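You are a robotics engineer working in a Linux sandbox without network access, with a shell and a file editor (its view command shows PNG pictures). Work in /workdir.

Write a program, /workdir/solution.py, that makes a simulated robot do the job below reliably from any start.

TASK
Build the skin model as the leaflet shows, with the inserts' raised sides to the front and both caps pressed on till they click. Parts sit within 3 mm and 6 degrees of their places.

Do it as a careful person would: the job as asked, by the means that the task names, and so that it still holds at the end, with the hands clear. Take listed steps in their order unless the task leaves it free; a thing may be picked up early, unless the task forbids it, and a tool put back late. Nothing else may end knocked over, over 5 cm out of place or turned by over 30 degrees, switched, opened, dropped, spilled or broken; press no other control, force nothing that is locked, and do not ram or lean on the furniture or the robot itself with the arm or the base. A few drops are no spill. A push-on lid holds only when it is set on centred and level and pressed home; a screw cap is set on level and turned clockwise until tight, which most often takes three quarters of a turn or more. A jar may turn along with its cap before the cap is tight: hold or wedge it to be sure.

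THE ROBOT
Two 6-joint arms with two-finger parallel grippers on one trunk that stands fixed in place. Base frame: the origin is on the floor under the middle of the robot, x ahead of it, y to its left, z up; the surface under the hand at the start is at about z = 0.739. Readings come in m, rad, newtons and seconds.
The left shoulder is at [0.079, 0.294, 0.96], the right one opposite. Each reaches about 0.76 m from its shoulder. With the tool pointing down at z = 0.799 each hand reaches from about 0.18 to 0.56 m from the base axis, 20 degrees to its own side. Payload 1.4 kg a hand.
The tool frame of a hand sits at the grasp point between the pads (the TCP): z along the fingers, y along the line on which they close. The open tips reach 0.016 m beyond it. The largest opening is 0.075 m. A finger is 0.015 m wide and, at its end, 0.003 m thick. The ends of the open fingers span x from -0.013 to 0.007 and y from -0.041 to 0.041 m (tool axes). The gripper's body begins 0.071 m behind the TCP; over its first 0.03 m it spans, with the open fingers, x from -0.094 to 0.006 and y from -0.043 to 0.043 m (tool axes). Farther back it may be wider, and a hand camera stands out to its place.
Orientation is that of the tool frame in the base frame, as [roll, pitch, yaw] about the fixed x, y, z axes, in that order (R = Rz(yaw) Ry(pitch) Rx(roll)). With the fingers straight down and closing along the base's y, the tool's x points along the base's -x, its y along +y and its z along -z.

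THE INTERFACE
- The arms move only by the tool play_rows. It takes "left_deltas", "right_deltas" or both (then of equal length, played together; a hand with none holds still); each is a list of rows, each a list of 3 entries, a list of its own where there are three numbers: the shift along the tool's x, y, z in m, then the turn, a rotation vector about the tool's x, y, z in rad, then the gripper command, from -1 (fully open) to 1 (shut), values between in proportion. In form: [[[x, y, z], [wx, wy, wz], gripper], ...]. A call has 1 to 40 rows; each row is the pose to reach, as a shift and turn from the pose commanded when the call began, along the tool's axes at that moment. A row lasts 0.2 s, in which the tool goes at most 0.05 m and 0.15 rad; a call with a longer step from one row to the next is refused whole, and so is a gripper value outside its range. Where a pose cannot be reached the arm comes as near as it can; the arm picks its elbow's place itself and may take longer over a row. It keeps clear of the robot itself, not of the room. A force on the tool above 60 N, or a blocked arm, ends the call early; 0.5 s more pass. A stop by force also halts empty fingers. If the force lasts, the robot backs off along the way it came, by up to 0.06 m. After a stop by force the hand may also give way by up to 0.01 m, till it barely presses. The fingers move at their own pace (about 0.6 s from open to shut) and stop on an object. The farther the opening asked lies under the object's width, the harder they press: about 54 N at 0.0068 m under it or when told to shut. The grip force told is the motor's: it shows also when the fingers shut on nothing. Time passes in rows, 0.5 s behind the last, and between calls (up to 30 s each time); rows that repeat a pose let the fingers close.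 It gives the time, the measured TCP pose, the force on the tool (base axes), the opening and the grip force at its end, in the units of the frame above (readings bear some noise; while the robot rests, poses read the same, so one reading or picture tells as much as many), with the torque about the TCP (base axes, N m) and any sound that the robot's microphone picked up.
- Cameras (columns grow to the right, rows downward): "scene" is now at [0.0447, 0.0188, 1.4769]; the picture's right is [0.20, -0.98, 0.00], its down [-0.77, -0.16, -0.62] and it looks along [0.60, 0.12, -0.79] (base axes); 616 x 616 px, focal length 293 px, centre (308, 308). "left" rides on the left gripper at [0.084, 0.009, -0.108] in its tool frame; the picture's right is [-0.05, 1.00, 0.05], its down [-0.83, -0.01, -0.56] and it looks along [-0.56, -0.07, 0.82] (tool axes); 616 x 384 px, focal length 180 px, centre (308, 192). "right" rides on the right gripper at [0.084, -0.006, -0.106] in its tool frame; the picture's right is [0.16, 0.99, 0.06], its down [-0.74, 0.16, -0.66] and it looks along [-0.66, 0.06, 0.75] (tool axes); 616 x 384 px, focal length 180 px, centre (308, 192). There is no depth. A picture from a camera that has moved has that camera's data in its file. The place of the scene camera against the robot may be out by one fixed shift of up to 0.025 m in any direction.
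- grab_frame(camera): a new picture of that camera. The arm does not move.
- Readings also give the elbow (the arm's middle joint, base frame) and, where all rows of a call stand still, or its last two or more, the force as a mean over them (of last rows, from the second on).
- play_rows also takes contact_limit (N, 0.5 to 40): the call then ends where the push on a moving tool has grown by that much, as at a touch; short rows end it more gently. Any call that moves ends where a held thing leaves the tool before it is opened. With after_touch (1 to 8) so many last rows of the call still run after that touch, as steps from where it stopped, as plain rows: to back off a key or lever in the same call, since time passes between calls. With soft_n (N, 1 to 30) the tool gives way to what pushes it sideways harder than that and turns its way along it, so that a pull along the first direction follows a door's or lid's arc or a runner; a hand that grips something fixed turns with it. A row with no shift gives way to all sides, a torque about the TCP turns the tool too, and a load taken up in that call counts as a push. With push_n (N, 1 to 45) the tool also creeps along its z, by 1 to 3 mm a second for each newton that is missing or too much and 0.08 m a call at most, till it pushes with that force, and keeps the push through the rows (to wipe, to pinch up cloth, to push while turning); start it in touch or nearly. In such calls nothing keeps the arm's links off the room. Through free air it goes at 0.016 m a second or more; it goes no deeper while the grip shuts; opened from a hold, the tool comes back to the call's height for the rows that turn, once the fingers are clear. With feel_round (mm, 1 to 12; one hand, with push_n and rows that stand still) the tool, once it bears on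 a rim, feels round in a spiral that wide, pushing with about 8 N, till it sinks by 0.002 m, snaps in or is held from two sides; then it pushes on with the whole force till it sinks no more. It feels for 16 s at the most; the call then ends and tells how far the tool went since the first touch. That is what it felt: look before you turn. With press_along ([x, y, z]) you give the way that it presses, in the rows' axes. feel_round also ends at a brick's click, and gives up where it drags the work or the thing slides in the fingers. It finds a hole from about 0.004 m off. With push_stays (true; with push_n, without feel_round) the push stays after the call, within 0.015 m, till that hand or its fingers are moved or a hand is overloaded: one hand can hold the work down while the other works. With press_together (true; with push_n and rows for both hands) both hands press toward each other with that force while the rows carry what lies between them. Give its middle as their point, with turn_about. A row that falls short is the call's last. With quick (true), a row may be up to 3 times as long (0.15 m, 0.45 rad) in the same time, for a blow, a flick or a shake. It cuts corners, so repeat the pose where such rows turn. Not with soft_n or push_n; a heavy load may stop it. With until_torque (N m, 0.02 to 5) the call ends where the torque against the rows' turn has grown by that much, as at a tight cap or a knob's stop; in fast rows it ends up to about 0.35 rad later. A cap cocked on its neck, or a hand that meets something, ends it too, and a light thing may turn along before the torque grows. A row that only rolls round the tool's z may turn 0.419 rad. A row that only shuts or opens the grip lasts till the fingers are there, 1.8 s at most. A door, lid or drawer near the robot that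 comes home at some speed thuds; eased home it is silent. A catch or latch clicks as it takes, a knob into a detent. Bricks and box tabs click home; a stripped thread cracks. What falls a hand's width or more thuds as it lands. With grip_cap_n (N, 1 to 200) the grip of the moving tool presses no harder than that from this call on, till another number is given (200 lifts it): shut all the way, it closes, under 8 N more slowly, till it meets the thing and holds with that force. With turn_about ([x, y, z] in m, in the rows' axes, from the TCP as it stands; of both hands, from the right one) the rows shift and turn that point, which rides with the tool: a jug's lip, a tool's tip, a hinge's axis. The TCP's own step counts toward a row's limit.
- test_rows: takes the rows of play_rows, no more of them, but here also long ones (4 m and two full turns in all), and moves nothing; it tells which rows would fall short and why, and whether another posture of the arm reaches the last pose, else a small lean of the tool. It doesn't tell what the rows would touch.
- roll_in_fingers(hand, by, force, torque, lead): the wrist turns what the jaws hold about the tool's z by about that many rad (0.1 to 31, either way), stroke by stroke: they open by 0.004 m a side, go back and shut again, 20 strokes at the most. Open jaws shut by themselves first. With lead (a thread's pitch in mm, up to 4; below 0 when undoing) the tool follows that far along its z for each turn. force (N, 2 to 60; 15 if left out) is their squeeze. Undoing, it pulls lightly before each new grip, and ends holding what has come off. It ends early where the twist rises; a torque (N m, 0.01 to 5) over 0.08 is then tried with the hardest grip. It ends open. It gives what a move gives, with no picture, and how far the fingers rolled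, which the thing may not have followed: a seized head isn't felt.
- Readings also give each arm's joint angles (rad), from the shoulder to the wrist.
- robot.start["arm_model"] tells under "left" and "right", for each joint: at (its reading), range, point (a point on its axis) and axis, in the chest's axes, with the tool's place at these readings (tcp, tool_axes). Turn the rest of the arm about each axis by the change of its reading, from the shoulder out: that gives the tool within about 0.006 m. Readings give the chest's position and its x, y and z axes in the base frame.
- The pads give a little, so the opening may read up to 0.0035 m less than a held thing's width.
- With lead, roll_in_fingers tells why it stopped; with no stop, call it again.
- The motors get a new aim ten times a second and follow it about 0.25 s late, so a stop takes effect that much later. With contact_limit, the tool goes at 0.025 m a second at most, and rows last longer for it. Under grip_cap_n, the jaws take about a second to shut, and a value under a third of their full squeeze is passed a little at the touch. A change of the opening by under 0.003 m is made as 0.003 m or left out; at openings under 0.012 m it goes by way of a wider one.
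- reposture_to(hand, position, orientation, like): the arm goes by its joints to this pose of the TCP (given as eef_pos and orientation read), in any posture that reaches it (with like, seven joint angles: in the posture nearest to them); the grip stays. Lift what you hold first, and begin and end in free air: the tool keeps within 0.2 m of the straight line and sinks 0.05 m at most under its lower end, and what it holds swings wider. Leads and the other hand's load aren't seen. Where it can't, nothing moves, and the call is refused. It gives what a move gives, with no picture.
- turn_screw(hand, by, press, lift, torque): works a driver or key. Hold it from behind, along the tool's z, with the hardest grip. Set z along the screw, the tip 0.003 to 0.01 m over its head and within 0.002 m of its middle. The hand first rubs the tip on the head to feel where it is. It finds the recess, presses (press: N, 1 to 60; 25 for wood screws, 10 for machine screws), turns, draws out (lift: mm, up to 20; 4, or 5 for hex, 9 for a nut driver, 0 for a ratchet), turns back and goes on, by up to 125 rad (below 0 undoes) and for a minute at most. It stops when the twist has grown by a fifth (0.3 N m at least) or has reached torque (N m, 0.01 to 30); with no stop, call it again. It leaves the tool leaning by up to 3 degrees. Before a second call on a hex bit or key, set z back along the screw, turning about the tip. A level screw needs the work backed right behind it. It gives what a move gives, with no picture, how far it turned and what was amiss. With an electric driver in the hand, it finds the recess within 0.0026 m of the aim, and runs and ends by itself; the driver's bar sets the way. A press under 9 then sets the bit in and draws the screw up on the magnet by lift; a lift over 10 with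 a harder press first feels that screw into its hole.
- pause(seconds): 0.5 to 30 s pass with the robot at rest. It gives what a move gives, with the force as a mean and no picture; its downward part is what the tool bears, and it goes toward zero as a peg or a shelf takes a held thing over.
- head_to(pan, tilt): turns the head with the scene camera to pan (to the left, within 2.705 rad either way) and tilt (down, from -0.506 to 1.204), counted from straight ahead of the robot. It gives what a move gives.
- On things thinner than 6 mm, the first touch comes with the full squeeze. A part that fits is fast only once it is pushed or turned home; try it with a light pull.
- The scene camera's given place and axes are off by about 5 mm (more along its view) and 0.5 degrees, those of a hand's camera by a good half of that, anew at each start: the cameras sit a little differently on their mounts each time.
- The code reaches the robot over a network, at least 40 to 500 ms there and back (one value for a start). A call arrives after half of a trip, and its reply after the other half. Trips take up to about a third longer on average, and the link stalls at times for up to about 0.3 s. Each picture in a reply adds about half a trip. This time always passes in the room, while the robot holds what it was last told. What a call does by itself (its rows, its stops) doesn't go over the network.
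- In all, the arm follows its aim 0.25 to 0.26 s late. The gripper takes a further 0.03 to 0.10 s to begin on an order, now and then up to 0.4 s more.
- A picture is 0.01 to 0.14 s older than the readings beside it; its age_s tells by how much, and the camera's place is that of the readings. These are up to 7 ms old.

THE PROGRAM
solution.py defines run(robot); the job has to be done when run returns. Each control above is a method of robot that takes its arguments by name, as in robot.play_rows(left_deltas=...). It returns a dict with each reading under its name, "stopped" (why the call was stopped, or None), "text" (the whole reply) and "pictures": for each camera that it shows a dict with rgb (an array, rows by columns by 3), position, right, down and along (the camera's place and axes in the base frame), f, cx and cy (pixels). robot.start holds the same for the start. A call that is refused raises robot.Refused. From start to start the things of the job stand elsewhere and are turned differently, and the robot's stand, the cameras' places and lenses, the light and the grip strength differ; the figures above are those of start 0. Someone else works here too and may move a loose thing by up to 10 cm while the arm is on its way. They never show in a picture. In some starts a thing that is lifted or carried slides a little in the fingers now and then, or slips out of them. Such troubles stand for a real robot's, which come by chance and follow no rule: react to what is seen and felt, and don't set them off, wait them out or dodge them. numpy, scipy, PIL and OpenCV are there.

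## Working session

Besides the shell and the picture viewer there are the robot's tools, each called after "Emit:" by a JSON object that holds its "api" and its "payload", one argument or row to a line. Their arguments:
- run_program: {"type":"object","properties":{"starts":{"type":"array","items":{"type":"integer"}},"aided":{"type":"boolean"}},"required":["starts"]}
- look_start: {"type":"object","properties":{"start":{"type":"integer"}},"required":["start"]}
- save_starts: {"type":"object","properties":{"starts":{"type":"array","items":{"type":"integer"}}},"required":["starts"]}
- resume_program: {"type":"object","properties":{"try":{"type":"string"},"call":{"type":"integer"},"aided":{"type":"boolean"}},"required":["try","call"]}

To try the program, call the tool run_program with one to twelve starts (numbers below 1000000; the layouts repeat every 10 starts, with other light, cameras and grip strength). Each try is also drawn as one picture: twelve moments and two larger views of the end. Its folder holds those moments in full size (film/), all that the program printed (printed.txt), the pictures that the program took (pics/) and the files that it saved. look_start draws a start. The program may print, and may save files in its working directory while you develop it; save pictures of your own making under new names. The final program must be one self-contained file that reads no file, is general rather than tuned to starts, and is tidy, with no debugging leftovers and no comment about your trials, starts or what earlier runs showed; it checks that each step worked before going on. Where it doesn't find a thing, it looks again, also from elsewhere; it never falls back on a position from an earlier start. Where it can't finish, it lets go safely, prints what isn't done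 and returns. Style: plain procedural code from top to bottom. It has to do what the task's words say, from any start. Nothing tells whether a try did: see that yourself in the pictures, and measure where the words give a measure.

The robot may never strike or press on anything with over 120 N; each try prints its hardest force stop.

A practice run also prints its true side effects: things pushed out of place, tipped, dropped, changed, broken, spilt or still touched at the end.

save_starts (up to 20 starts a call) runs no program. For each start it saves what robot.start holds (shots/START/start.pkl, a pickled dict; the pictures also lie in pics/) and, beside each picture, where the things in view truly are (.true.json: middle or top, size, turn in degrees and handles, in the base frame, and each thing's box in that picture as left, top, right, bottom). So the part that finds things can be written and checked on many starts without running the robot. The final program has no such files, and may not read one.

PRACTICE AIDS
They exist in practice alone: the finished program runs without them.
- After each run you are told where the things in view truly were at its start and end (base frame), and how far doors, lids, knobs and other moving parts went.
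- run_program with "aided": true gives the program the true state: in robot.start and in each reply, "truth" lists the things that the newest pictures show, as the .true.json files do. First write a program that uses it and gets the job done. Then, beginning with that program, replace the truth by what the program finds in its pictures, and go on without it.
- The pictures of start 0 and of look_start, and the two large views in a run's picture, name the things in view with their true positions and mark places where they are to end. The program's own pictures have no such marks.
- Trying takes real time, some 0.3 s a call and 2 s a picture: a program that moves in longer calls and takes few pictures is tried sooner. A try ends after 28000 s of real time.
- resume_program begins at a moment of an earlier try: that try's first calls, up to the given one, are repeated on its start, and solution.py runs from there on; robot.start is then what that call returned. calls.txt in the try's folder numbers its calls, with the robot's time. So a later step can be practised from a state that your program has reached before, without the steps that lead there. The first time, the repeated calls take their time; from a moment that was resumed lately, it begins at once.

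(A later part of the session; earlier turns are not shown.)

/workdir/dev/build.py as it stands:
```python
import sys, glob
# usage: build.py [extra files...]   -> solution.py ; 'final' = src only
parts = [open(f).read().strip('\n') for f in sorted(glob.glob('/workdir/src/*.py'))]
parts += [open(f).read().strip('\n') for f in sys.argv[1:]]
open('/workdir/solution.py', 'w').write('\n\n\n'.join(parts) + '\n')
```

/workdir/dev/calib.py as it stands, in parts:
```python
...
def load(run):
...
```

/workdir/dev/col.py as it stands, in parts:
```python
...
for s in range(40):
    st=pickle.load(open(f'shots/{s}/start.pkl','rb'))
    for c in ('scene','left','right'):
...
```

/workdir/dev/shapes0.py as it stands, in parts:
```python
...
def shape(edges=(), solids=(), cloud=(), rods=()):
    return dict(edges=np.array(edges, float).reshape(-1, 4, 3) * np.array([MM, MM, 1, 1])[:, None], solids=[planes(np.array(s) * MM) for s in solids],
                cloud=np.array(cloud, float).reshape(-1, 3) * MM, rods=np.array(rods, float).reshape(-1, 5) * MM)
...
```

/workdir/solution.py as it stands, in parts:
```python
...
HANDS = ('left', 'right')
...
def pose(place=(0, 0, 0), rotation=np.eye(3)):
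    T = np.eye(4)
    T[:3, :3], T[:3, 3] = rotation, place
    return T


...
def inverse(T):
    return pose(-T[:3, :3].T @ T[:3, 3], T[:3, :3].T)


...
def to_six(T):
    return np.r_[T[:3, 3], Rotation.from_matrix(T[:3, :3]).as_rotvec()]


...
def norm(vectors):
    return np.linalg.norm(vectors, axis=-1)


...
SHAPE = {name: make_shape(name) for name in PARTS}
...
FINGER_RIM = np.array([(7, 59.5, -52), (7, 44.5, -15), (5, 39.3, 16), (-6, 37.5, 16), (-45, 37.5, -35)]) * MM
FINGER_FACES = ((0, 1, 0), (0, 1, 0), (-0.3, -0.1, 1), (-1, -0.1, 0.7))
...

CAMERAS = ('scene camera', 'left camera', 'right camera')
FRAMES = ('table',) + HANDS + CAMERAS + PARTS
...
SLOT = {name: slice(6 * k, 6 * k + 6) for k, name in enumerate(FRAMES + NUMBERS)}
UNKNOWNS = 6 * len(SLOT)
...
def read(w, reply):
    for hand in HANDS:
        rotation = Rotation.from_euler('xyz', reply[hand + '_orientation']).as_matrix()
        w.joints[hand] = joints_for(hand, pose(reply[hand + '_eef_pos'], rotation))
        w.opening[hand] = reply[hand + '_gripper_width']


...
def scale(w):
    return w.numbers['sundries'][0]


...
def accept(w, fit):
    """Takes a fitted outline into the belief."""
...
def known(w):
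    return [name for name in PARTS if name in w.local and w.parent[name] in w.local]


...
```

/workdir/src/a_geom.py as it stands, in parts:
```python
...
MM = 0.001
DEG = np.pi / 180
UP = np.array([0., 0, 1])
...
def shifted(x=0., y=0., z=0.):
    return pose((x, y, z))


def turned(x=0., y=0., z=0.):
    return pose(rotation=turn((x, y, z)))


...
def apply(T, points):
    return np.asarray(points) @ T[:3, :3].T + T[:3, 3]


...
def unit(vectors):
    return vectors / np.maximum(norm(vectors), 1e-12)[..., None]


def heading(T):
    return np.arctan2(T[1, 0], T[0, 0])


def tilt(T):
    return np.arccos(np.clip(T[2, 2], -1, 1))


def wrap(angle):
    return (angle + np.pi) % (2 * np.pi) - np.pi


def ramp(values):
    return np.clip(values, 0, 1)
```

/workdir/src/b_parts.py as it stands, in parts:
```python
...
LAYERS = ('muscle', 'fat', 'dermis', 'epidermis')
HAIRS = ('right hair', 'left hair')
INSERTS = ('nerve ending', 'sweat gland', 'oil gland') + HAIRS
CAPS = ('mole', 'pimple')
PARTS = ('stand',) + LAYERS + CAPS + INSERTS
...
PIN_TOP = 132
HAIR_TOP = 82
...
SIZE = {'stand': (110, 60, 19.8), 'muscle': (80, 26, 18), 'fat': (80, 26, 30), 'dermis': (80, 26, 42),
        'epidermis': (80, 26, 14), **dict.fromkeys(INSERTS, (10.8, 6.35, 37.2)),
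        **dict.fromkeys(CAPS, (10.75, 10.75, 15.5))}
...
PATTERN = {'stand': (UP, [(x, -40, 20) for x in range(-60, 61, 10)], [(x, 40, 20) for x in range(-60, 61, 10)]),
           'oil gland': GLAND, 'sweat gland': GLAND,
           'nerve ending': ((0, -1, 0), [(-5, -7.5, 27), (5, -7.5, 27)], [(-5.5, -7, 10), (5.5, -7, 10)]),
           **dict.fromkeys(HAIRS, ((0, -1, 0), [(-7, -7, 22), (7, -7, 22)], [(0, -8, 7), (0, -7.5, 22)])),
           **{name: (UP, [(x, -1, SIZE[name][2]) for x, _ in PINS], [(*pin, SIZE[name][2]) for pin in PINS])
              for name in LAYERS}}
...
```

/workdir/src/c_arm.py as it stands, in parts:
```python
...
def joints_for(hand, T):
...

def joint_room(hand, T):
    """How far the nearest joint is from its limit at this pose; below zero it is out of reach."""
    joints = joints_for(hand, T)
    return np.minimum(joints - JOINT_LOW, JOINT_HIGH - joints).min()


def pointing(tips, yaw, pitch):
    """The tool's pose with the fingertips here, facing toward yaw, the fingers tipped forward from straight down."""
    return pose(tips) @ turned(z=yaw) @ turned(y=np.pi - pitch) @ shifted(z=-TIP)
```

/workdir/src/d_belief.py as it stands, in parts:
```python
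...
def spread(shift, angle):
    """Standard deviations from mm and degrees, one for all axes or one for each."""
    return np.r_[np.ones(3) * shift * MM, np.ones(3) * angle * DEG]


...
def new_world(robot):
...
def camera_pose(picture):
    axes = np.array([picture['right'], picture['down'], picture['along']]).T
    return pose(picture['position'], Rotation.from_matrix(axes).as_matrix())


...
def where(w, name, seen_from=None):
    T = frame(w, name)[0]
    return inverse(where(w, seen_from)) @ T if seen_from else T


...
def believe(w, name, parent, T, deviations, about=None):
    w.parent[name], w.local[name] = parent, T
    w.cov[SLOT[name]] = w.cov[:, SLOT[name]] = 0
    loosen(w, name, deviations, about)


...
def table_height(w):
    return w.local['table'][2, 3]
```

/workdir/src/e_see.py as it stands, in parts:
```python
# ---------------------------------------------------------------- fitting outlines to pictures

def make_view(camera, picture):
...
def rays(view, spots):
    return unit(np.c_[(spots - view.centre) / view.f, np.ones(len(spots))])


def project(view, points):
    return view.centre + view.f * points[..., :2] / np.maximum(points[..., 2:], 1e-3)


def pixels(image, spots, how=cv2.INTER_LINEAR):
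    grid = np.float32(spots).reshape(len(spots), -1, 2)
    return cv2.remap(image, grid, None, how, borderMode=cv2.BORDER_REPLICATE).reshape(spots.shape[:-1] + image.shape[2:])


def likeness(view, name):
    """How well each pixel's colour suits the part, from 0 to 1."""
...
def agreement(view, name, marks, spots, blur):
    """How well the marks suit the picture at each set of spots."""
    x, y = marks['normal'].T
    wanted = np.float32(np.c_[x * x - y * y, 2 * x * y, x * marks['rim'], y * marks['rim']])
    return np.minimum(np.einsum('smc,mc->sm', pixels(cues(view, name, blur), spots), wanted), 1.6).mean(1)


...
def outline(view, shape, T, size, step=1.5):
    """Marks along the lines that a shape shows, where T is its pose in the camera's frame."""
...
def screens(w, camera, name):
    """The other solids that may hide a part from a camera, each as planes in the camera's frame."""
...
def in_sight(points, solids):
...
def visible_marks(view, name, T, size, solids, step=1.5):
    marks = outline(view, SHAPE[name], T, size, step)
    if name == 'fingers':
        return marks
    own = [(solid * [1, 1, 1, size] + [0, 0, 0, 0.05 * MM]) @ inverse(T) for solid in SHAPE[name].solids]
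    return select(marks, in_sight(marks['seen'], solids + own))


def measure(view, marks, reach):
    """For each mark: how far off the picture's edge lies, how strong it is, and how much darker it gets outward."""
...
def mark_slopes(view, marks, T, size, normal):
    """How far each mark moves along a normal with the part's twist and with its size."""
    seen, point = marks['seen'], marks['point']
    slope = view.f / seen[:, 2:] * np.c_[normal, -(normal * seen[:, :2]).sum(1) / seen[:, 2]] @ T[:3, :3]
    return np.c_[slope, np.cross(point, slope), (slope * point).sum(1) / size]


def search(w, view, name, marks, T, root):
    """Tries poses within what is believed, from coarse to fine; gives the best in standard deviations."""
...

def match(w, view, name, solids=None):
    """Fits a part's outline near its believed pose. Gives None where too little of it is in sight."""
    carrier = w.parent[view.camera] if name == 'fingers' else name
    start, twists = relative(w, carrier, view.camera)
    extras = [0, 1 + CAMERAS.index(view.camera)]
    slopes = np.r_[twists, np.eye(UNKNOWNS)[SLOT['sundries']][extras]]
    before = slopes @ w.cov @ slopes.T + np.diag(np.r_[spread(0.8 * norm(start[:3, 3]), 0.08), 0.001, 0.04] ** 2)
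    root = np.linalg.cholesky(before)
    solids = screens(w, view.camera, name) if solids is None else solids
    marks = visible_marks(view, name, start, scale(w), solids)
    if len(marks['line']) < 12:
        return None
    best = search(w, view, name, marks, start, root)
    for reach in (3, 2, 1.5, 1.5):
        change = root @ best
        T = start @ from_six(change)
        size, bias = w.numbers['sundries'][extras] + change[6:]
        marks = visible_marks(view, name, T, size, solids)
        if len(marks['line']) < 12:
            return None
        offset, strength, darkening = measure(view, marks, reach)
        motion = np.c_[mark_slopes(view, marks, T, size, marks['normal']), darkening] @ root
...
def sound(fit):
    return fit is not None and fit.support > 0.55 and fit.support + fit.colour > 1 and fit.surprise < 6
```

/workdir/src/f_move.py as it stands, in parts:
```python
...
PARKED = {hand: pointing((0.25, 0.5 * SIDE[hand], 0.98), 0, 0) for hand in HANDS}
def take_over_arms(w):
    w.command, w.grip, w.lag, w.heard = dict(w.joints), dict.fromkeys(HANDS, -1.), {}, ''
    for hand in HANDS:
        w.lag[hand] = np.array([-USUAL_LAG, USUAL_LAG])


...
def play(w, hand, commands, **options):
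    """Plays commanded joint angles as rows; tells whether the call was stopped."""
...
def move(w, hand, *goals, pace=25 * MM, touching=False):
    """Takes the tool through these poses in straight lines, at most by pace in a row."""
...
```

Emit:
{"api": "run_program", "payload": {
  "starts": [28,2],
  "aided": true
}}

```text
start 28: the program ran to its end; ended at 224 s after 190 calls; force stops 0; side effects: none; picture: runs/008_start28/film.png
truly, at the start (base frame, m): skin model stand middle [0.514, 0.04, 0.799], turned -88.0 degrees; muscle layer middle [0.512, 0.312, 0.749], turned -93.0 degrees; fat layer middle [0.593, 0.306, 0.755], turned -95.0 degrees; dermis layer middle [0.675, 0.301, 0.76], turned -93.0 degrees; epidermis layer middle [0.666, -0.272, 0.747], turned -94.0 degrees; hair follicle insert middle [0.588, -0.193, 0.779], turned -89.0 degrees; oil gland insert middle [0.504, -0.338, 0.758], turned -96.0 degrees; sweat gland insert middle [0.509, -0.239, 0.758], turned -96.0 degrees; hair follicle insert middle [0.581, -0.342, 0.779], turned -94.0 degrees; nerve ending insert middle [0.506, -0.289, 0.758], turned -95.0 degrees; mole cap middle [0.586, -0.243, 0.748], turned -93.0 degrees; pimple cap middle [0.583, -0.293, 0.748], turned -93.0 degrees; blue plug middle [0.469, -0.489, 0.743], turned 82.0 degrees; blue plug middle [0.469, -0.515, 0.743], turned 81.0 degrees; yellow plug middle [0.495, -0.473, 0.743], turned 83.0 degrees; yellow plug middle [0.494, -0.532, 0.743], turned -65.0 degrees
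truly, at the end (base frame, m): skin model stand middle [0.514, 0.04, 0.799], turned -88.0 degrees; muscle layer middle [0.512, 0.312, 0.749], turned -93.0 degrees; fat layer middle [0.593, 0.306, 0.755], turned -95.0 degrees; dermis layer middle [0.675, 0.301, 0.76], turned -93.0 degrees; epidermis layer middle [0.666, -0.272, 0.747], turned -94.0 degrees; hair follicle insert middle [0.588, -0.193, 0.779], turned -89.0 degrees; oil gland insert middle [0.504, -0.338, 0.758], turned -96.0 degrees; sweat gland insert middle [0.509, -0.239, 0.758], turned -96.0 degrees; hair follicle insert middle [0.581, -0.342, 0.779], turned -94.0 degrees; nerve ending insert middle [0.506, -0.289, 0.758], turned -95.0 degrees; mole cap middle [0.586, -0.243, 0.748], turned -93.0 degrees; pimple cap middle [0.583, -0.293, 0.748], turned -93.0 degrees; insert tray middle [0.584, -0.268, 0.743], turned -93.0 degrees; layer tray middle [0.593, 0.306, 0.743], turned -94.0 degrees

start 2: the program ran to its end; ended at 179 s after 190 calls; force stops 0; side effects: none; picture: runs/008_start2/film.png
truly, at the start (base frame, m): skin model stand middle [0.472, 0.072, 0.798], turned -103.0 degrees; muscle layer middle [0.465, 0.352, 0.748], turned -82.0 degrees; fat layer middle [0.548, 0.361, 0.753], turned -84.0 degrees; dermis layer middle [0.631, 0.371, 0.759], turned -83.0 degrees; epidermis layer middle [0.592, -0.225, 0.746], turned -97.0 degrees; hair follicle insert middle [0.516, -0.142, 0.778], turned -92.0 degrees; oil gland insert middle [0.423, -0.283, 0.757], turned -99.0 degrees; sweat gland insert middle [0.433, -0.183, 0.757], turned -99.0 degrees; hair follicle insert middle [0.501, -0.291, 0.778], turned -97.0 degrees; nerve ending insert middle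 [0.428, -0.233, 0.757], turned -98.0 degrees; mole cap middle [0.511, -0.191, 0.747], turned -96.0 degrees; pimple cap middle [0.506, -0.241, 0.747], turned -96.0 degrees; blue plug middle [0.392, -0.446, 0.742], turned 82.0 degrees; blue plug middle [0.393, -0.42, 0.742], turned 83.0 degrees; yellow plug middle [0.416, -0.464, 0.742], turned -73.0 degrees; yellow plug middle [0.419, -0.406, 0.742], turned 84.0 degrees
truly, at the end (base frame, m): skin model stand middle [0.472, 0.072, 0.798], turned -103.0 degrees; muscle layer middle [0.465, 0.352, 0.748], turned -82.0 degrees; fat layer middle [0.548, 0.361, 0.753], turned -84.0 degrees; dermis layer middle [0.631, 0.371, 0.759], turned -83.0 degrees; epidermis layer middle [0.592, -0.225, 0.746], turned -97.0 degrees; hair follicle insert middle [0.516, -0.142, 0.778], turned -92.0 degrees; oil gland insert middle [0.423, -0.283, 0.757], turned -99.0 degrees; sweat gland insert middle [0.433, -0.183, 0.757], turned -99.0 degrees; hair follicle insert middle [0.501, -0.291, 0.778], turned -97.0 degrees; nerve ending insert middle [0.428, -0.233, 0.757], turned -98.0 degrees; mole cap middle [0.511, -0.191, 0.747], turned -96.0 degrees; pimple cap middle [0.506, -0.241, 0.747], turned -96.0 degrees; insert tray middle [0.509, -0.216, 0.741], turned -96.0 degrees; layer tray middle [0.548, 0.361, 0.741], turned -83.0 degrees; orange plug middle [0.497, -0.362, 0.742], turned 84.0 degrees; green plug middle [0.471, -0.377, 0.742], turned -91.0 degrees
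```

```bash
cd /workdir && python - <<'EOF'
import pickle, numpy as np, cv2
np.set_printoptions(precision=1, suppress=True, linewidth=200)
rows=[]
for s in (28,2):
    L=np.array(pickle.load(open(f'runs/008_start{s}/log.pkl','rb')))*1000; row=[]
    for j in range(6):
        im=np.full((300,300,3),255,np.uint8); im[0::50]=220; im[:,0::50]=220
        for a,b,col in ((0,150,(0,0,0)),(150,180,(0,0,255))):
            p=np.c_[150+5*L[a:b,0,j],150-5*L[a:b,1,j]].round().astype(np.int32); cv2.polylines(im,[p],False,col,1,cv2.LINE_AA)
        row.append(im)
    rows.append(np.hstack(row)); print(L[180:,1]-L[180:,0])
cv2.imwrite('tmp/a.png',np.vstack(rows))
EOF
```

```text
[[ 3.1  3.6 -0.9  5.2  1.3 -1.1]
 [ 2.  -2.1  5.6  0.2 -1.3 -2. ]
 [ 2.  -0.1  4.5 -1.7 -1.7 -2.6]
 [ 0.  -3.6  5.2 -3.5  0.5 -1.5]
 [ 0.3 -1.1  5.5 -4.3  1.3  0.1]
 [ 3.2 -1.9  7.6 -4.  -2.5 -1.3]
 [ 0.6 -2.2  4.6  3.  -0.9 -2.9]
 [ 0.8 -3.5  6.5 -0.1 -3.3  1.1]]
[[ 0.8  2.7  4.5 -2.3 -1.4 -3.3]
 [ 1.4  1.9  3.2  2.1 -1.5  4. ]
 [ 1.1  0.1  1.6  2.3 -1.5 -2.4]
 [-0.5 -0.4  0.2 -2.1 -1.8 -1.2]
 [-0.9 -3.7 13.8 -4.2 -2.2  3.2]
 [ 1.   1.7  5.2 -4.3  0.8 -2.3]
 [ 1.1  1.1  0.8  1.8 -2.  -2. ]
 [ 0.4 -5.3  6.6 -3.3 -2.  -0.7]]
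```

View /workdir/tmp/a.png

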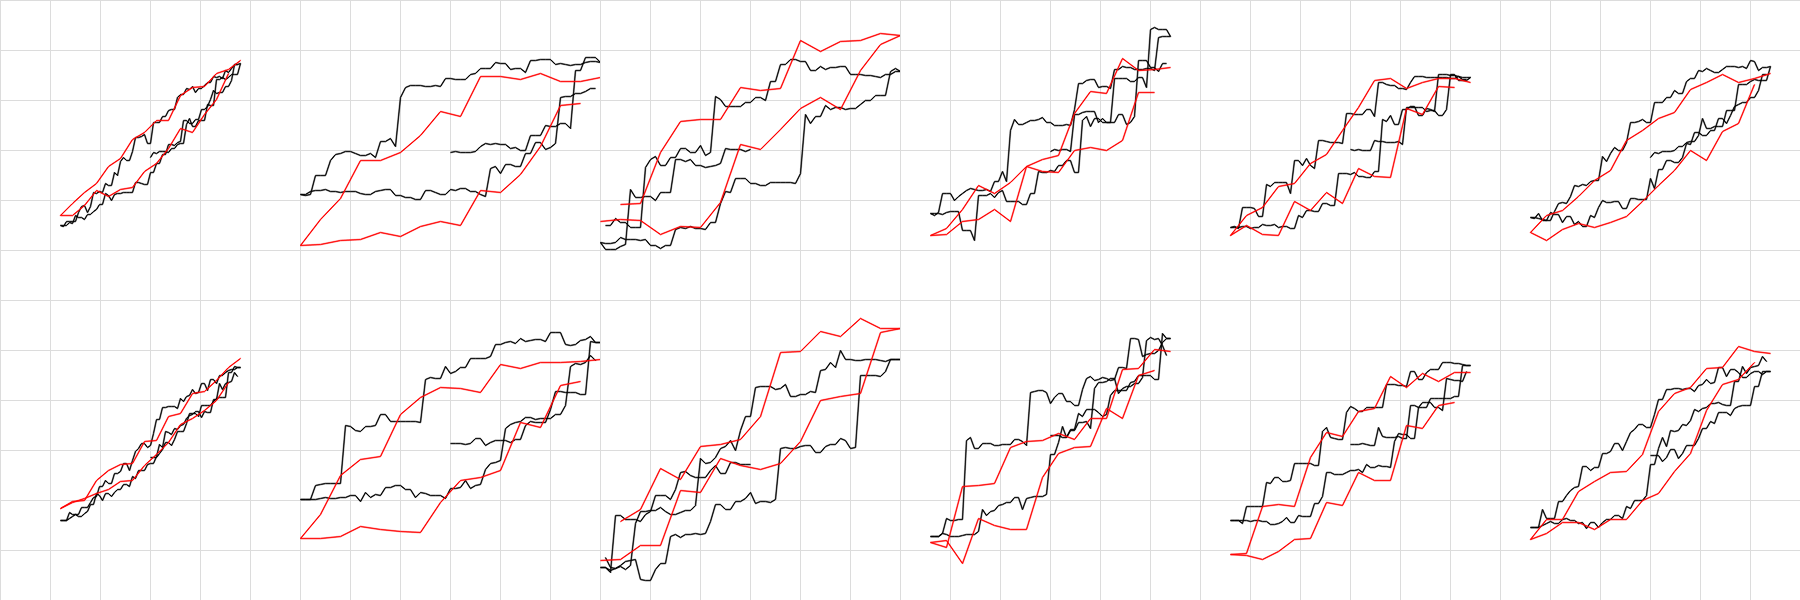

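```bash
cd /workdir && cat > dev/ex5.py <<'EOF'
import pickle
def run(robot):
    w = new_world(robot); take_over_arms(w); LOG = []; R = []
    pr = robot.play_rows
    def spy(**k):
        r = pr(**k); R.append(r); return r
    w.robot = SimpleNamespace(play_rows=spy)
    try:
        move(w, 'left', PARKED['left'])
        h = 'right'; G = pointing((0.32, 0, 0.88), 0, 18 * DEG); move(w, h, G)
        at = lambda z, d=(0, 0): joints_for(h, shifted(d[0] * MM, d[1] * MM, z * MM) @ G)
        for top, n in ((25, 2), (25, 5), (25, 12), (12, 2), (12, 5)):
            for k in range(10):
                d = w.random.normal(size=2) * (k > 3); z = -6 * (k > 6)
                play(w, h, [at(top / 2, d), at(top, d), at(top, d)] + [at(x, d) for x in np.linspace(top, z, n + 1)[1:]] + [at(z, d)])
                LOG.append((top, n, np.r_[(where(w, h) - G)[:3, 3] / MM - [*d, z], (w.joints[h] - w.command[h]) * 1000], (np.array(R[-1][h + '_joint angles']), w.joints[h])))
    finally:
        pickle.dump(LOG, open('log.pkl', 'wb'))
EOF
python dev/build.py dev/ex5.py
```

```text
(no output)
```

Emit:
{"api": "run_program", "payload": {
  "starts": [3],
  "aided": true
}}

```text
start 3: the program ran to its end; ended at 137 s after 52 calls; force stops 0; side effects: none; picture: runs/009_start3/film.png
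truly, at the start (base frame, m): skin model stand middle [0.486, 0.006, 0.805], turned -101.0 degrees; muscle layer middle [0.5, 0.316, 0.753], turned -81.0 degrees; fat layer middle [0.582, 0.328, 0.759], turned -83.0 degrees; dermis layer middle [0.663, 0.34, 0.765], turned -81.0 degrees; epidermis layer middle [0.617, -0.264, 0.751], turned -94.0 degrees; hair follicle insert middle [0.537, -0.187, 0.784], turned -89.0 degrees; oil gland insert middle [0.455, -0.334, 0.762], turned -95.0 degrees; sweat gland insert middle [0.458, -0.233, 0.762], turned -95.0 degrees; hair follicle insert middle [0.532, -0.336, 0.784], turned -93.0 degrees; nerve ending insert middle [0.456, -0.284, 0.762], turned -94.0 degrees; mole cap middle [0.536, -0.236, 0.752], turned -92.0 degrees; pimple cap middle [0.534, -0.287, 0.752], turned -92.0 degrees; blue plug middle [0.405, -0.489, 0.747], turned 80.0 degrees; blue plug middle [0.406, -0.463, 0.747], turned 81.0 degrees; yellow plug middle [0.429, -0.507, 0.747], turned -72.0 degrees; yellow plug middle [0.432, -0.449, 0.747], turned 82.0 degrees
truly, at the end (base frame, m): skin model stand middle [0.486, 0.006, 0.805], turned -101.0 degrees; muscle layer middle [0.5, 0.316, 0.753], turned -81.0 degrees; fat layer middle [0.582, 0.328, 0.759], turned -83.0 degrees; dermis layer middle [0.663, 0.34, 0.765], turned -81.0 degrees; epidermis layer middle [0.617, -0.264, 0.751], turned -94.0 degrees; hair follicle insert middle [0.537, -0.187, 0.784], turned -89.0 degrees; oil gland insert middle [0.455, -0.334, 0.762], turned -95.0 degrees; sweat gland insert middle [0.458, -0.233, 0.762], turned -95.0 degrees; hair follicle insert middle [0.532, -0.336, 0.784], turned -93.0 degrees; nerve ending insert middle [0.456, -0.284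, 0.762], turned -94.0 degrees; mole cap middle [0.536, -0.236, 0.752], turned -92.0 degrees; pimple cap middle [0.534, -0.287, 0.752], turned -92.0 degrees; insert tray middle [0.535, -0.261, 0.746], turned -92.0 degrees; layer tray middle [0.582, 0.328, 0.746], turned -82.0 degrees
```

```bash
cd /workdir && python - <<'EOF'
import pickle, numpy as np, cv2
np.set_printoptions(precision=1, suppress=True, linewidth=200)
L=pickle.load(open(f'runs/009_start3/log.pkl','rb'))
for k in range(0,50,10):
    E=np.array([l[2] for l in L[k:k+10]]); print(L[k][:2],'mean',E.mean(0),'sd',E.std(0)); print(E[:,:3].T)
for l in L[:4]: print(l[3][0]*1000, l[3][1]*1000)
EOF
```

```text
(25, 2) mean [ 1.   0.2  5.  -1.4 -9.3 -6.4  7.2 -0.8  1.9] sd [0.6 1.  0.9 1.2 2.6 3.6 1.2 0.6 1.4]
[[ 0.3  1.6  1.5  0.6  0.4  0.4  0.6  1.6  2.   1.2]
 [-0.2  0.3  0.3  0.4  0.8 -0.4 -1.6  0.5  2.4 -0. ]
 [ 4.1  4.6  5.   5.1  4.9  5.1  3.3  7.   6.   5.3]]
(25, 5) mean [ 0.9  0.6  4.9 -0.7 -7.9 -7.9  8.2 -0.5  3. ] sd [0.3 0.4 1.1 0.5 3.  2.8 1.9 0.7 0.9]
[[0.1 1.2 0.9 1.1 0.7 0.9 0.8 1.2 1.  0.5]
 [0.6 1.2 0.9 0.6 0.3 0.  0.4 1.2 0.5 0.5]
 [3.4 4.8 4.7 4.3 4.4 3.4 5.5 7.2 5.2 6.2]]
(25, 12) mean [ 0.7  0.7  5.4 -0.1 -9.1 -8.   8.6 -0.9  3.3] sd [0.4 0.4 1.1 1.1 2.4 1.7 1.4 0.6 1.8]
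[[ 0.3  0.2  0.7  1.  -0.1  0.8  0.7  1.4  1.   1.1]
 [ 0.4  0.4  0.8  1.   0.8  1.4  0.6  0.4  1.2  0.3]
 [ 3.   3.8  5.   5.7  6.2  5.3  6.7  6.4  5.6  6. ]]
(12, 2) mean [ 0.8  0.9  5.4  0.1 -9.3 -7.7  7.8 -1.3  3.4] sd [0.7 0.7 1.  1.8 1.8 4.1 2.9 0.8 2.2]
[[ 0.3  0.3  0.8  0.2 -0.4  1.2  1.1  0.7  1.9  1.6]
 [-0.3  0.   1.   0.6  1.4  0.5  1.   2.3  1.3  0.7]
 [ 5.   4.5  6.3  4.6  3.5  5.3  5.7  5.3  7.3  6.4]]
(12, 5) mean [ 0.3  0.2  1.8 -0.3 -1.1 -5.7  6.6 -0.8  3.4] sd [0.4 0.5 1.1 1.  3.1 2.8 2.1 0.7 1.7]
[[ 0.9 -0.1  0.1  0.   0.2  0.9 -0.2  0.5 -0.1  0.6]
 [ 0.2 -0.   0.2  0.2 -1.   0.1 -0.1  0.8  0.2  0.9]
 [ 1.9  1.3  1.1  1.2  1.4  2.7 -0.   4.5  1.8  2. ]]
[ 885.  414.    0. 1632.  888. 1813.  862.] [ 884.3  414.    59.3  889.9 -242.7  862. ]
[ 883.  414.    0. 1628.  887. 1813.  862.] [ 882.8  414.4   57.1  887.5 -243.1  861.4]
[ 883.  414.    0. 1627.  890. 1813.  862.] [ 883.   413.8   56.3  888.9 -243.1  861.6]
[ 885.  414.    0. 1627.  890. 1813.  862.] [ 884.3  412.9   57.   890.2 -241.5  861.1]
```

```bash
cd /workdir
python - <<'EOF'
s=open('/workdir/src/c_arm.py').read()
a=s.index('def joint_room'); b=s.index('def pointing')
open('/workdir/src/c_arm.py','w').write(s[:a]+s[b:])
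EOF
cat > dev/lib.py <<'EOF'
import glob, pickle, sys, os, time, json
for f in sorted(glob.glob('/workdir/src/*.py')): exec(compile(open(f).read(), f, 'exec'))
np.set_printoptions(precision=2, suppress=True, linewidth=220)
cv2.setNumThreads(1)
def tname(t):
    n = t['name'].replace('skin model ', '').replace(' layer', '').replace(' insert', '').replace(' cap', '')
    return 'hair' if n.startswith('hair') else n
def draw(w, view, z=3, names=None, rgb=None):
    im = cv2.resize(np.clip(view.rgb, 0, 255).astype(np.uint8), None, fx=z, fy=z, interpolation=cv2.INTER_CUBIC)
    for n in names or known(w):
        m = visible_marks(view, n, where(w, w.parent[view.camera] if n == 'fingers' else n, view.camera), scale(w), screens(w, view.camera, n))
        for u in ((m['spot'] + 0.5) * z - 0.5).round().astype(int): im[u[1], u[0]] = (0, 255, 0)
    return im[..., ::-1] if view.camera[0] == 's' else im[::-1, ::-1, ::-1]
EOF
python - <<'EOF'
s=open('/workdir/src/e_see.py').read()
s=s.replace("""    marks = outline(view, SHAPE[name], T, size, step)
    if name == 'fingers':
        return marks
    own""","""    if name == 'fingers':
        return outline(view, SHAPE[name], T, 1, step)
    marks = outline(view, SHAPE[name], T, size, step)
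    own""")
s=s.replace("""    slopes = np.r_[twists, np.eye(UNKNOWNS)[SLOT['sundries']][extras]]
""","""    slopes = np.r_[twists, np.eye(UNKNOWNS)[SLOT['sundries']][extras] * [[name != 'fingers'], [1]]]
""")
open('/workdir/src/e_see.py','w').write(s)
EOF
cat > dev/fing.py <<'EOF'
exec(open('/workdir/dev/lib.py').read())
ST=[pickle.load(open(f'shots/{s}/start.pkl','rb')) for s in range(40)]
V=[[make_view(h+' camera',st['pictures'][h]) for h in HANDS] for st in ST]
rim=FINGER_RIM.copy()
free=[(0,1),(1,1),(2,1),(3,0),(4,0)]
for it in range(4):
    SHAPE['fingers'].edges=np.array([np.array([p,q,out,(0.1,0,-0.1)])*[1,side,1] for side in (-1,1) for p,q,out in zip(rim,rim[1:],FINGER_FACES)])
    D=[];A=[];B=[];Q=[];ims=[]
    for st,vs in zip(ST,V):
        w=new_world(SimpleNamespace(start=st))
        for h,v in zip(HANDS,vs):
            m0=w.local[v.camera]; f=match(w,v,'fingers'); Q.append((f.support,f.colour,f.surprise))
            if not sound(f): continue
            accept(w,f); D.append(np.r_[(w.local[v.camera]-m0)[:3,3]/MM,to_six(inverse(m0)@w.local[v.camera])[3:]/DEG, w.numbers['sundries'][1+CAMERAS.index(v.camera)]])
            m=visible_marks(v,'fingers',f.pose,1,[]); off,sg,dk=measure(v,m,2.5); off-=dk*D[-1][-1]
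            sl=mark_slopes(v,m,f.pose,1,m['normal'])[:,:3]*np.c_[0*off+1,np.sign(m['point'][:,1]),0*off+1]; l=m['line']%4
            t=norm(np.abs(m['point'])*[0,1,0]+m['point']*[1,0,1]-rim[l])/norm(rim[l+1]-rim[l]); ok=(sg>15)&(abs(off)<1.5)
            A.append(np.array([sl[:,c]*((l==k)*(1-t)+(l+1==k)*t) for k,c in free]).T[ok]); B.append(off[ok])
            if len(ims)<6: u=project(v,f.pose[:3,3]); im=draw(w,v,3,['fingers']); x,y=((v.size-u)*3).astype(int); ims.append(im[y-250:y+80,x-300:x+300])
    d=np.linalg.lstsq(np.concatenate(A),np.concatenate(B),rcond=None)[0]
    for (k,c),x in zip(free,d): rim[k,c]+=1.5*x
    print(len(D),np.median(D,0),np.std(D,0),np.percentile(Q,[5,50],axis=0).ravel(),np.concatenate(B).std(),(rim/MM).round(1).tolist(), len(set(m['line'])))
print(np.sqrt(np.diag(w.cov[SLOT['right camera'],SLOT['right camera']]))*1000)
cv2.imwrite('tmp/a.png',np.vstack([np.hstack(ims[:3]),np.hstack(ims[3:])]))
EOF
OMP_NUM_THREADS=1 python dev/fing.py
```

```text
80 [-0.51  1.27 -0.82 -0.14  0.   -0.03  0.26] [2.69 1.78 2.6  0.11 0.12 0.18 0.05] [0.85 0.93 0.95 0.91 0.98 1.58] 0.4121310945408182 [[7.0, 59.7, -52.0], [7.0, 44.1, -15.0], [5.0, 39.4, 16.0], [-6.9, 37.5, 16.0], [-40.5, 37.5, -35.0]] 8
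80 [ 0.14  1.23 -0.83 -0.38 -0.   -0.02  0.16] [2.66 1.78 2.59 0.12 0.1  0.2  0.06] [0.92 0.97 1.19 0.97 0.99 1.84] 0.2947830779513715 [[7.0, 59.7, -52.0], [7.0, 44.1, -15.0], [5.0, 39.4, 16.0], [-5.9, 37.5, 16.0], [-40.9, 37.5, -35.0]] 8
80 [ 0.09  1.23 -0.93 -0.36  0.   -0.02  0.15] [2.66 1.79 2.59 0.12 0.1  0.21 0.06] [0.91 0.97 1.14 0.97 0.99 1.81] 0.2850834304353941 [[7.0, 59.6, -52.0], [7.0, 44.0, -15.0], [5.0, 39.5, 16.0], [-5.9, 37.5, 16.0], [-40.7, 37.5, -35.0]] 8
80 [ 0.06  1.25 -1.1  -0.32 -0.01 -0.03  0.14] [2.66 1.79 2.59 0.12 0.1  0.21 0.06] [0.92 0.97 1.19 0.97 0.99 1.81] 0.283993561954477 [[7.0, 59.6, -52.0], [7.0, 44.0, -15.0], [5.0, 39.5, 16.0], [-5.8, 37.5, 16.0], [-40.6, 37.5, -35.0]] 8
[0.76 0.48 0.49 3.9  5.03 2.67]
```

View /workdir/tmp/a.png

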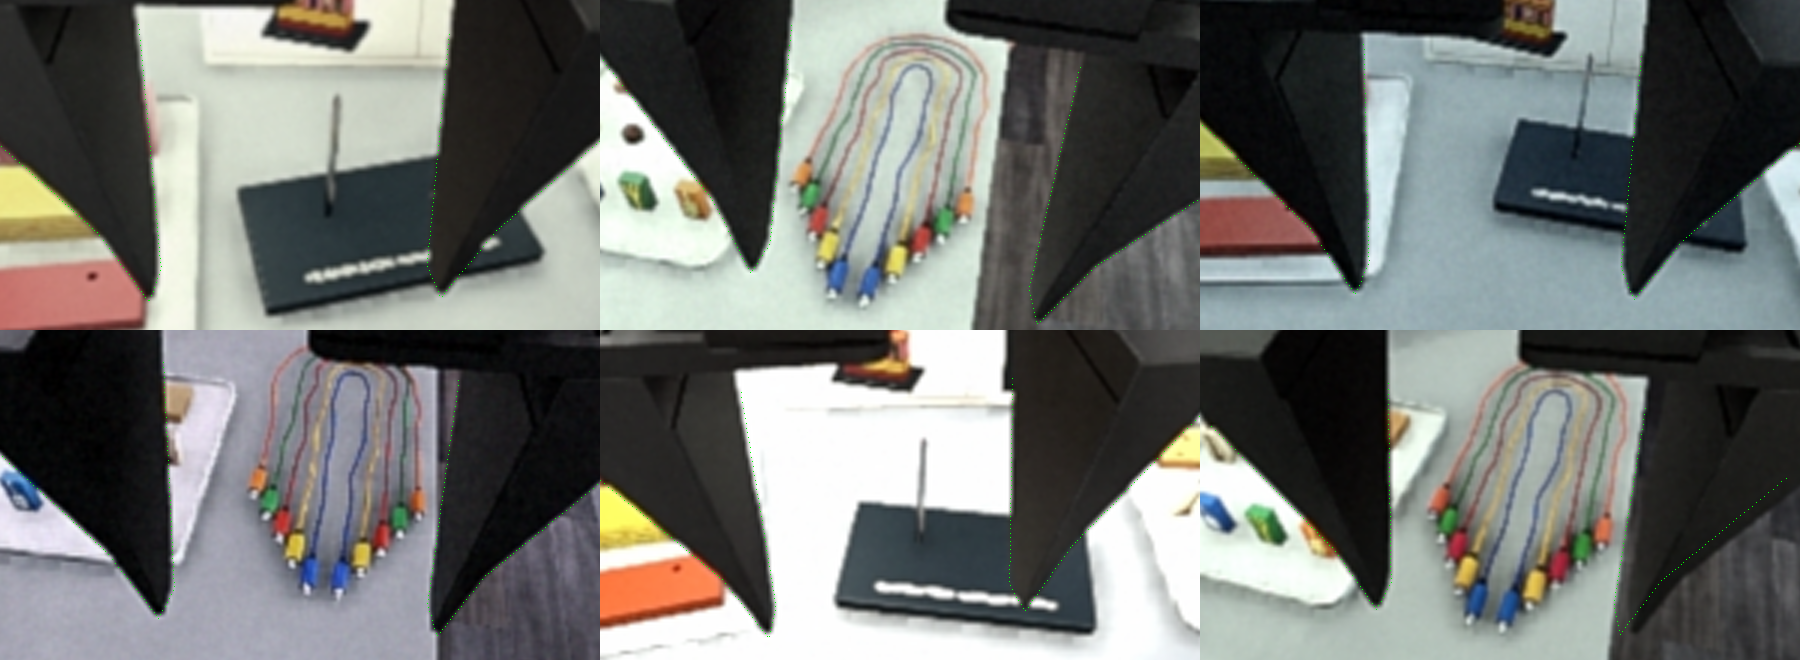

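```bash
cd /workdir && sed -i 's/^FINGER_RIM = .*/FINGER_RIM = np.array([(7, 59.6, -51.5), (7, 44, -14.5), (5, 39.5, 16.5), (-5.8, 37.5, 16.5), (-40.6, 37.5, -34.5)]) * MM/' src/b_parts.py && git init -q 2>/dev/null; mv src/f_move.py src/g_move.py; cat > src/f_find.py <<'EOF'
# ---------------------------------------------------------------- finding parts

CELL = 2.5 * MM
GRID = np.stack(np.meshgrid(np.arange(0.12, 0.82, CELL), np.arange(-0.6, 0.7, CELL), 0, indexing='ij'), -1)[:, :, 0]
FLIPS = (np.eye(4), turned(z=np.pi), turned(x=np.pi), turned(y=np.pi))


def small(name):
    return name in INSERTS + CAPS


def from_above(w, view, image, height):
    """A picture as a map of the table, true at this height over it."""
    points = apply(inverse(where(w, view.camera)), GRID + (table_height(w) + height) * UP)
    spots = project(view, points)
    inside = (points[..., 2] > 0.03) & (spots > 0).all(-1) & (spots < view.size - 1).all(-1)
    return (pixels(image, spots).T * inside.T).T


def patch(view, points):
    mask = np.zeros(view.rgb.shape[:2], np.uint8)
    if points[:, 2].min() > 0.005:
        cv2.fillConvexPoly(mask, cv2.convexHull(np.int32(project(view, points).round())), 1)
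    return cv2.dilate(mask, np.ones((5, 5))) > 0


def blobs(w, view, name, near, reach):
    """Places where a patch of the part's colour and size shows, each with how well it stands out."""
    like = likeness(view, name).copy()
    for other in set(known(w)) - {name}:
        mask = patch(view, apply(where(w, other, view.camera), SHAPE[other].corners * scale(w)))
        if mask.any() and like[mask].mean() > 0.1:
            like[mask] = 0
    height = (3 + SIZE[name][2] / 2) * MM
    plan = from_above(w, view, like, height)
    busy = from_above(w, view, np.maximum(ramp(5 * view.hsv[..., 1] - 0.6), likeness(view, 'stand')), height)
    radius = (7 if small(name) else 22 if name in LAYERS else 45) * MM / CELL
    inner, outer = (cv2.GaussianBlur(np.dstack([plan, busy]), (0, 0), k * radius) for k in (1, 2.5))
    merit = (inner[..., 0] - outer[..., 0]) * ramp((0.81 - GRID[..., 0]) / 0.12)
    if small(name):
        merit *= np.clip(1.6 - 2 * outer[..., 1] / (inner[..., 1] + 0.01), 0.3, 1)
    if near is not None:
        merit *= norm(GRID[..., :2] - near[:2]) < reach
    peaks = (merit > 0.02) & (merit == cv2.dilate(merit, np.ones((9, 9))))
    return [(GRID[peaks][k] + (table_height(w) + height) * UP, merit[peaks][k]) for k in np.argsort(-merit[peaks])[:3]]


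def floor_at(w, place, name):
    """The height on which a part comes to rest here: another part's top, or else the table or a tray."""
    tops = [table_height(w) + (0 if name == 'stand' else 3 * MM)]
    for other in known(w):
        if other != name and not small(other) and w.parent[other] not in HANDS:
            T, size = where(w, other), np.array(SIZE[other]) * MM * scale(w)
            if (np.abs(apply(inverse(T), place))[:2] < size[:2]).all():
                tops.append(T[2, 3] + size[2])
    return max(tops)


def resting(w, name, T, place, floor):
    """The pose of a part that is turned like T and rests on a floor with its middle over a place."""
    T = pose(rotation=T[:3, :3])
    T[:2, 3] = place[:2] - apply(T, SHAPE[name].middle * scale(w))[:2]
    T[2, 3] = floor - apply(T, SHAPE[name].corners * scale(w))[:, 2].min()
    return T


def guesses(w, view, name, place, toppled):
    """The resting poses whose outlines best suit the picture around a place."""
    camera = where(w, view.camera)
    ray = (place - camera[:3, 3]) / (place[2] - camera[2, 3])
    for point in place + np.arange(0.13, -0.001, -0.005)[:, None] * ray:
        floor = floor_at(w, point, name)
        if point[2] - place[2] <= floor - table_height(w):
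            break
    rests = [np.eye(4)] + toppled * ([turned(x=np.pi / 2)] * (name != 'stand') + [turned(y=np.pi / 2)] * (name in INSERTS))
    sway = (6 if small(name) else 25) * MM * view.f / apply(inverse(camera), place)[2]
    shifts = np.array(list(product(np.linspace(-sway, sway, 9), repeat=2)))
    found = []
    for k, rest in enumerate(rests):
        for yaw in [0] if name in CAPS and k == 0 else np.arange(0, 360 if name in HAIRS + CAPS else 180, 12) * DEG:
            T = resting(w, name, turned(z=yaw) @ rest, place, floor)
            T[:2, 3] += ray[:2] * (apply(T, SHAPE[name].middle * scale(w))[2] - place[2])
            marks = outline(view, SHAPE[name], inverse(camera) @ T, scale(w))
            if len(marks['line']) >= 8:
                merit = agreement(view, name, marks, marks['spot'] + shifts[:, None], 1 if sway < 5 else 2 if sway < 16 else 4)
                centre = apply(T, SHAPE[name].middle * scale(w))
                aim = camera[:3, :3] @ rays(view, project(view, apply(inverse(camera), [centre])) + shifts[merit.argmax()])[0]
                T[:3, 3] += camera[:3, 3] + aim * (centre[2] - camera[2, 3]) / aim[2] - centre
                found.append((merit.max(), T))
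    return [T for _, T in sorted(found, key=lambda guess: -guess[0])[:2 + 2 * toppled]]


def pattern(w, view, name, T, solids):
    """Above zero where the face that should show the part's pattern does, below zero where it does not."""
    if name not in PATTERN:
        return 0
    face, light, dark = PATTERN[name]
    light, dark = (apply(T, np.array(points) * MM * scale(w)) for points in (light, dark))
    shown = in_sight(light, solids) & in_sight(dark, solids) & (unit(dark) @ T[:3, :3] @ face < -0.25)
    if not shown.any():
        return 0
    light, dark = (pixels(view.rgb, project(view, points[shown])).mean() for points in (light, dark))
    return np.clip(8 * (light - dark) / (light + dark) - 0.6, -1, 1)


def lay(w, name, T, deviations):
    """Believes a part to lie on the table in this pose."""
    T = inverse(w.local['table']) @ T
    believe(w, name, 'table', T, deviations, pose(apply(T, SHAPE[name].middle * scale(w))))


def find(w, view, name, near=None, reach=0.04, toppled=True):
    """Searches a picture for a part, all over the table or near a place; tells whether it was found."""
    solids = screens(w, view.camera, name)
    doubt = spread((5, 5, 0.3), (0.2, 0.2, 5)) if name == 'stand' else spread((4, 4, 2), (0.5, 0.5, 5 + 5 * small(name)))

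    def judge(T):
        trial = SimpleNamespace(**{**vars(w), 'local': dict(w.local), 'parent': dict(w.parent), 'cov': 0 * w.cov})
        trial.cov[SLOT['sundries'], SLOT['sundries']] = w.cov[SLOT['sundries'], SLOT['sundries']]
        lay(trial, name, T, doubt)
        fit = match(trial, view, name, solids)
        if not sound(fit):
            return -np.inf, T
        shown = len(fit.marks['line']) / len(visible_marks(view, name, fit.pose, scale(w), [])['line'])
        return (fit.support + fit.colour + 0.5 * shown + 0.25 * pattern(w, view, name, fit.pose, solids)
                + 0.1 * (T[2, 2] > 0.5) - 0.02 * T[1, 0], where(w, view.camera) @ fit.pose)

    tried = [(*judge(T), merit) for place, merit in blobs(w, view, name, near, reach)
             for T in guesses(w, view, name, place, toppled)]
    merit, T, _ = max(tried, key=lambda one: one[0] + 2 * one[2], default=(-np.inf, None, 0))
    if merit == -np.inf:
        return False
    centre = pose(SHAPE[name].middle * scale(w))
    flips = FLIPS if toppled and name != 'stand' else FLIPS[:2]
    merit, T = max([(merit, T)] + [judge(T @ centre @ flip @ inverse(centre)) for flip in flips[1:]], key=lambda one: one[0])
    lay(w, name, T, doubt * [8, 8, 1, 1, 1, 1])
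    fit = match(w, view, name, solids, seek=False)
    if fit:
        accept(w, fit)
    return True
EOF
python - <<'EOF'
s=open('/workdir/src/e_see.py').read()
s=s.replace("def match(w, view, name, solids=None):","def match(w, view, name, solids=None, seek=True):")
s=s.replace("    best = search(w, view, name, marks, start, root)\n","    best = search(w, view, name, marks, start, root) if seek else np.zeros(8)\n")
s=s.replace("len(marks['line']) < 12","len(marks['line']) < 9")
open('/workdir/src/e_see.py','w').write(s)
EOF
cat >> dev/lib.py <<'EOF'
def errors(w, truth, names=None):
    out = {}
    for n in names or known(w):
        c = [t for t in truth if tname(t) == ('hair' if n in HAIRS else n)]
        if not c or n not in w.local: continue
        T = where(w, n); top = PIN_TOP if n == 'stand' else HAIR_TOP if n in HAIRS else SIZE[n][2]
        m = apply(T, [0, 0, top / 2 * MM * scale(w)]); t = min(c, key=lambda t: norm(m - t['centre']))
        out[n] = np.r_[(m - t['centre']) / MM, 0 if n in CAPS else wrap(heading(T) - t['yaw'] * DEG) / DEG, tilt(T) / DEG - t['tilt']]
    return out
EOF
cat > dev/tfind.py <<'EOF'
exec(open('/workdir/dev/lib.py').read())
ims=[]
for run in ['005_start0','005_start1','005_start5','005_start7','007_start28']:
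    L=pickle.load(open(f'runs/{run}/log.pkl','rb')); st=pickle.load(open(f'shots/{run[9:]}/start.pkl','rb'))
    r=[e for e in L if e[0]=='grab'][0][3] if run[2]=='5' else L[1][2]
    w=new_world(SimpleNamespace(start=st)); w.joints={h:joints_for(h,PARKED[h]) for h in HANDS}
    p=r['pictures']['scene']; believe(w,'scene camera',None,camera_pose(p),spread(12,0.7)); v=make_view('scene camera',p)
    t=time.time()
    for n in PARTS: find(w,v,n,toppled=False)
    E=errors(w,r['truth']); print(run,round(time.time()-t,1),'scale',round(scale(w),3),' '.join(f"{n[:5]} {E[n].round().astype(int)[:4] if n in E else None}" for n in PARTS))
    ims.append(draw(w,v,2)[480:800,260:1100])
cv2.imwrite('tmp/a.png',np.hstack([np.vstack(ims[:3]),np.vstack(ims[3:]+[0*ims[0]])]))
EOF
OMP_NUM_THREADS=1 python dev/tfind.py
```

```text
005_start0 1.8 scale 0.962 stand [  5 -13   0   0] muscl [  7 -12   0   0] fat [  7 -14   1   0] dermi [  8 -13  -3  -1] epide [  2 -12  -1  -1] mole [  4 -12  -2   0] pimpl [  2 -12  -2   0] nerve [  3 -11  -1  -6] sweat [  2 -11   0  -8] oil g [  2 -10   0  -3] right [  2 -12  -1  -2] left  [  3 -13   0  -6]
005_start1 1.7 scale 0.949 stand [-7 10 -8  0] muscl [-6 11 -8  0] fat [ -5  12 -10   0] dermi [ -4  12 -11   1] epide [-9  8 -6  0] mole [-6  7 -9  0] pimpl [-6  6 -9  0] nerve [-7  7 -9 -5] sweat [-9  8 -9 -6] oil g [-8  7 -9 -3] right [-7  8 -9 -7] left  [-7  7 -9  0]
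005_start5 1.8 scale 0.982 stand [10 10 -7  0] muscl [10 12 -8  0] fat [ 12  13 -10   0] dermi [ 13  14 -11   0] epide [10 10 -8  0] mole [11 10 -9  0] pimpl [10  9 -9  0] nerve [10 10 -9 -7] sweat [ 9 10 -9 -3] oil g [ 9 10 -8 -2] right [10 10 -9 -4] left  [ 9 10 -8 -1]
005_start7 1.7 scale 0.958 stand [-2  9  3  0] muscl [0 5 3 0] fat [-1  6  2  0] dermi [0 7 0 0] epide [-4 12  4  0] mole [-2 11  3  0] pimpl [-2 12  4  0] nerve [-2 13  3 -5] sweat [-2 12  4 -5] oil g [-2 13  3 -2] right [-3 13  3  3] left  [-2 11  3 -6]
007_start28 1.6 scale 0.93 stand [-16  -7  -1   0] muscl [-16  16  -1   0] fat [-16  -7  -3   1] dermi None epide [-16  -5  -1  -1] mole [-15  -5  -2   0] pimpl [-15  -5  -2   0] nerve [-16  -5  -2  -3] sweat [-18  -5  -1  -9] oil g [-17  -5  -1  19] right None left  None
```

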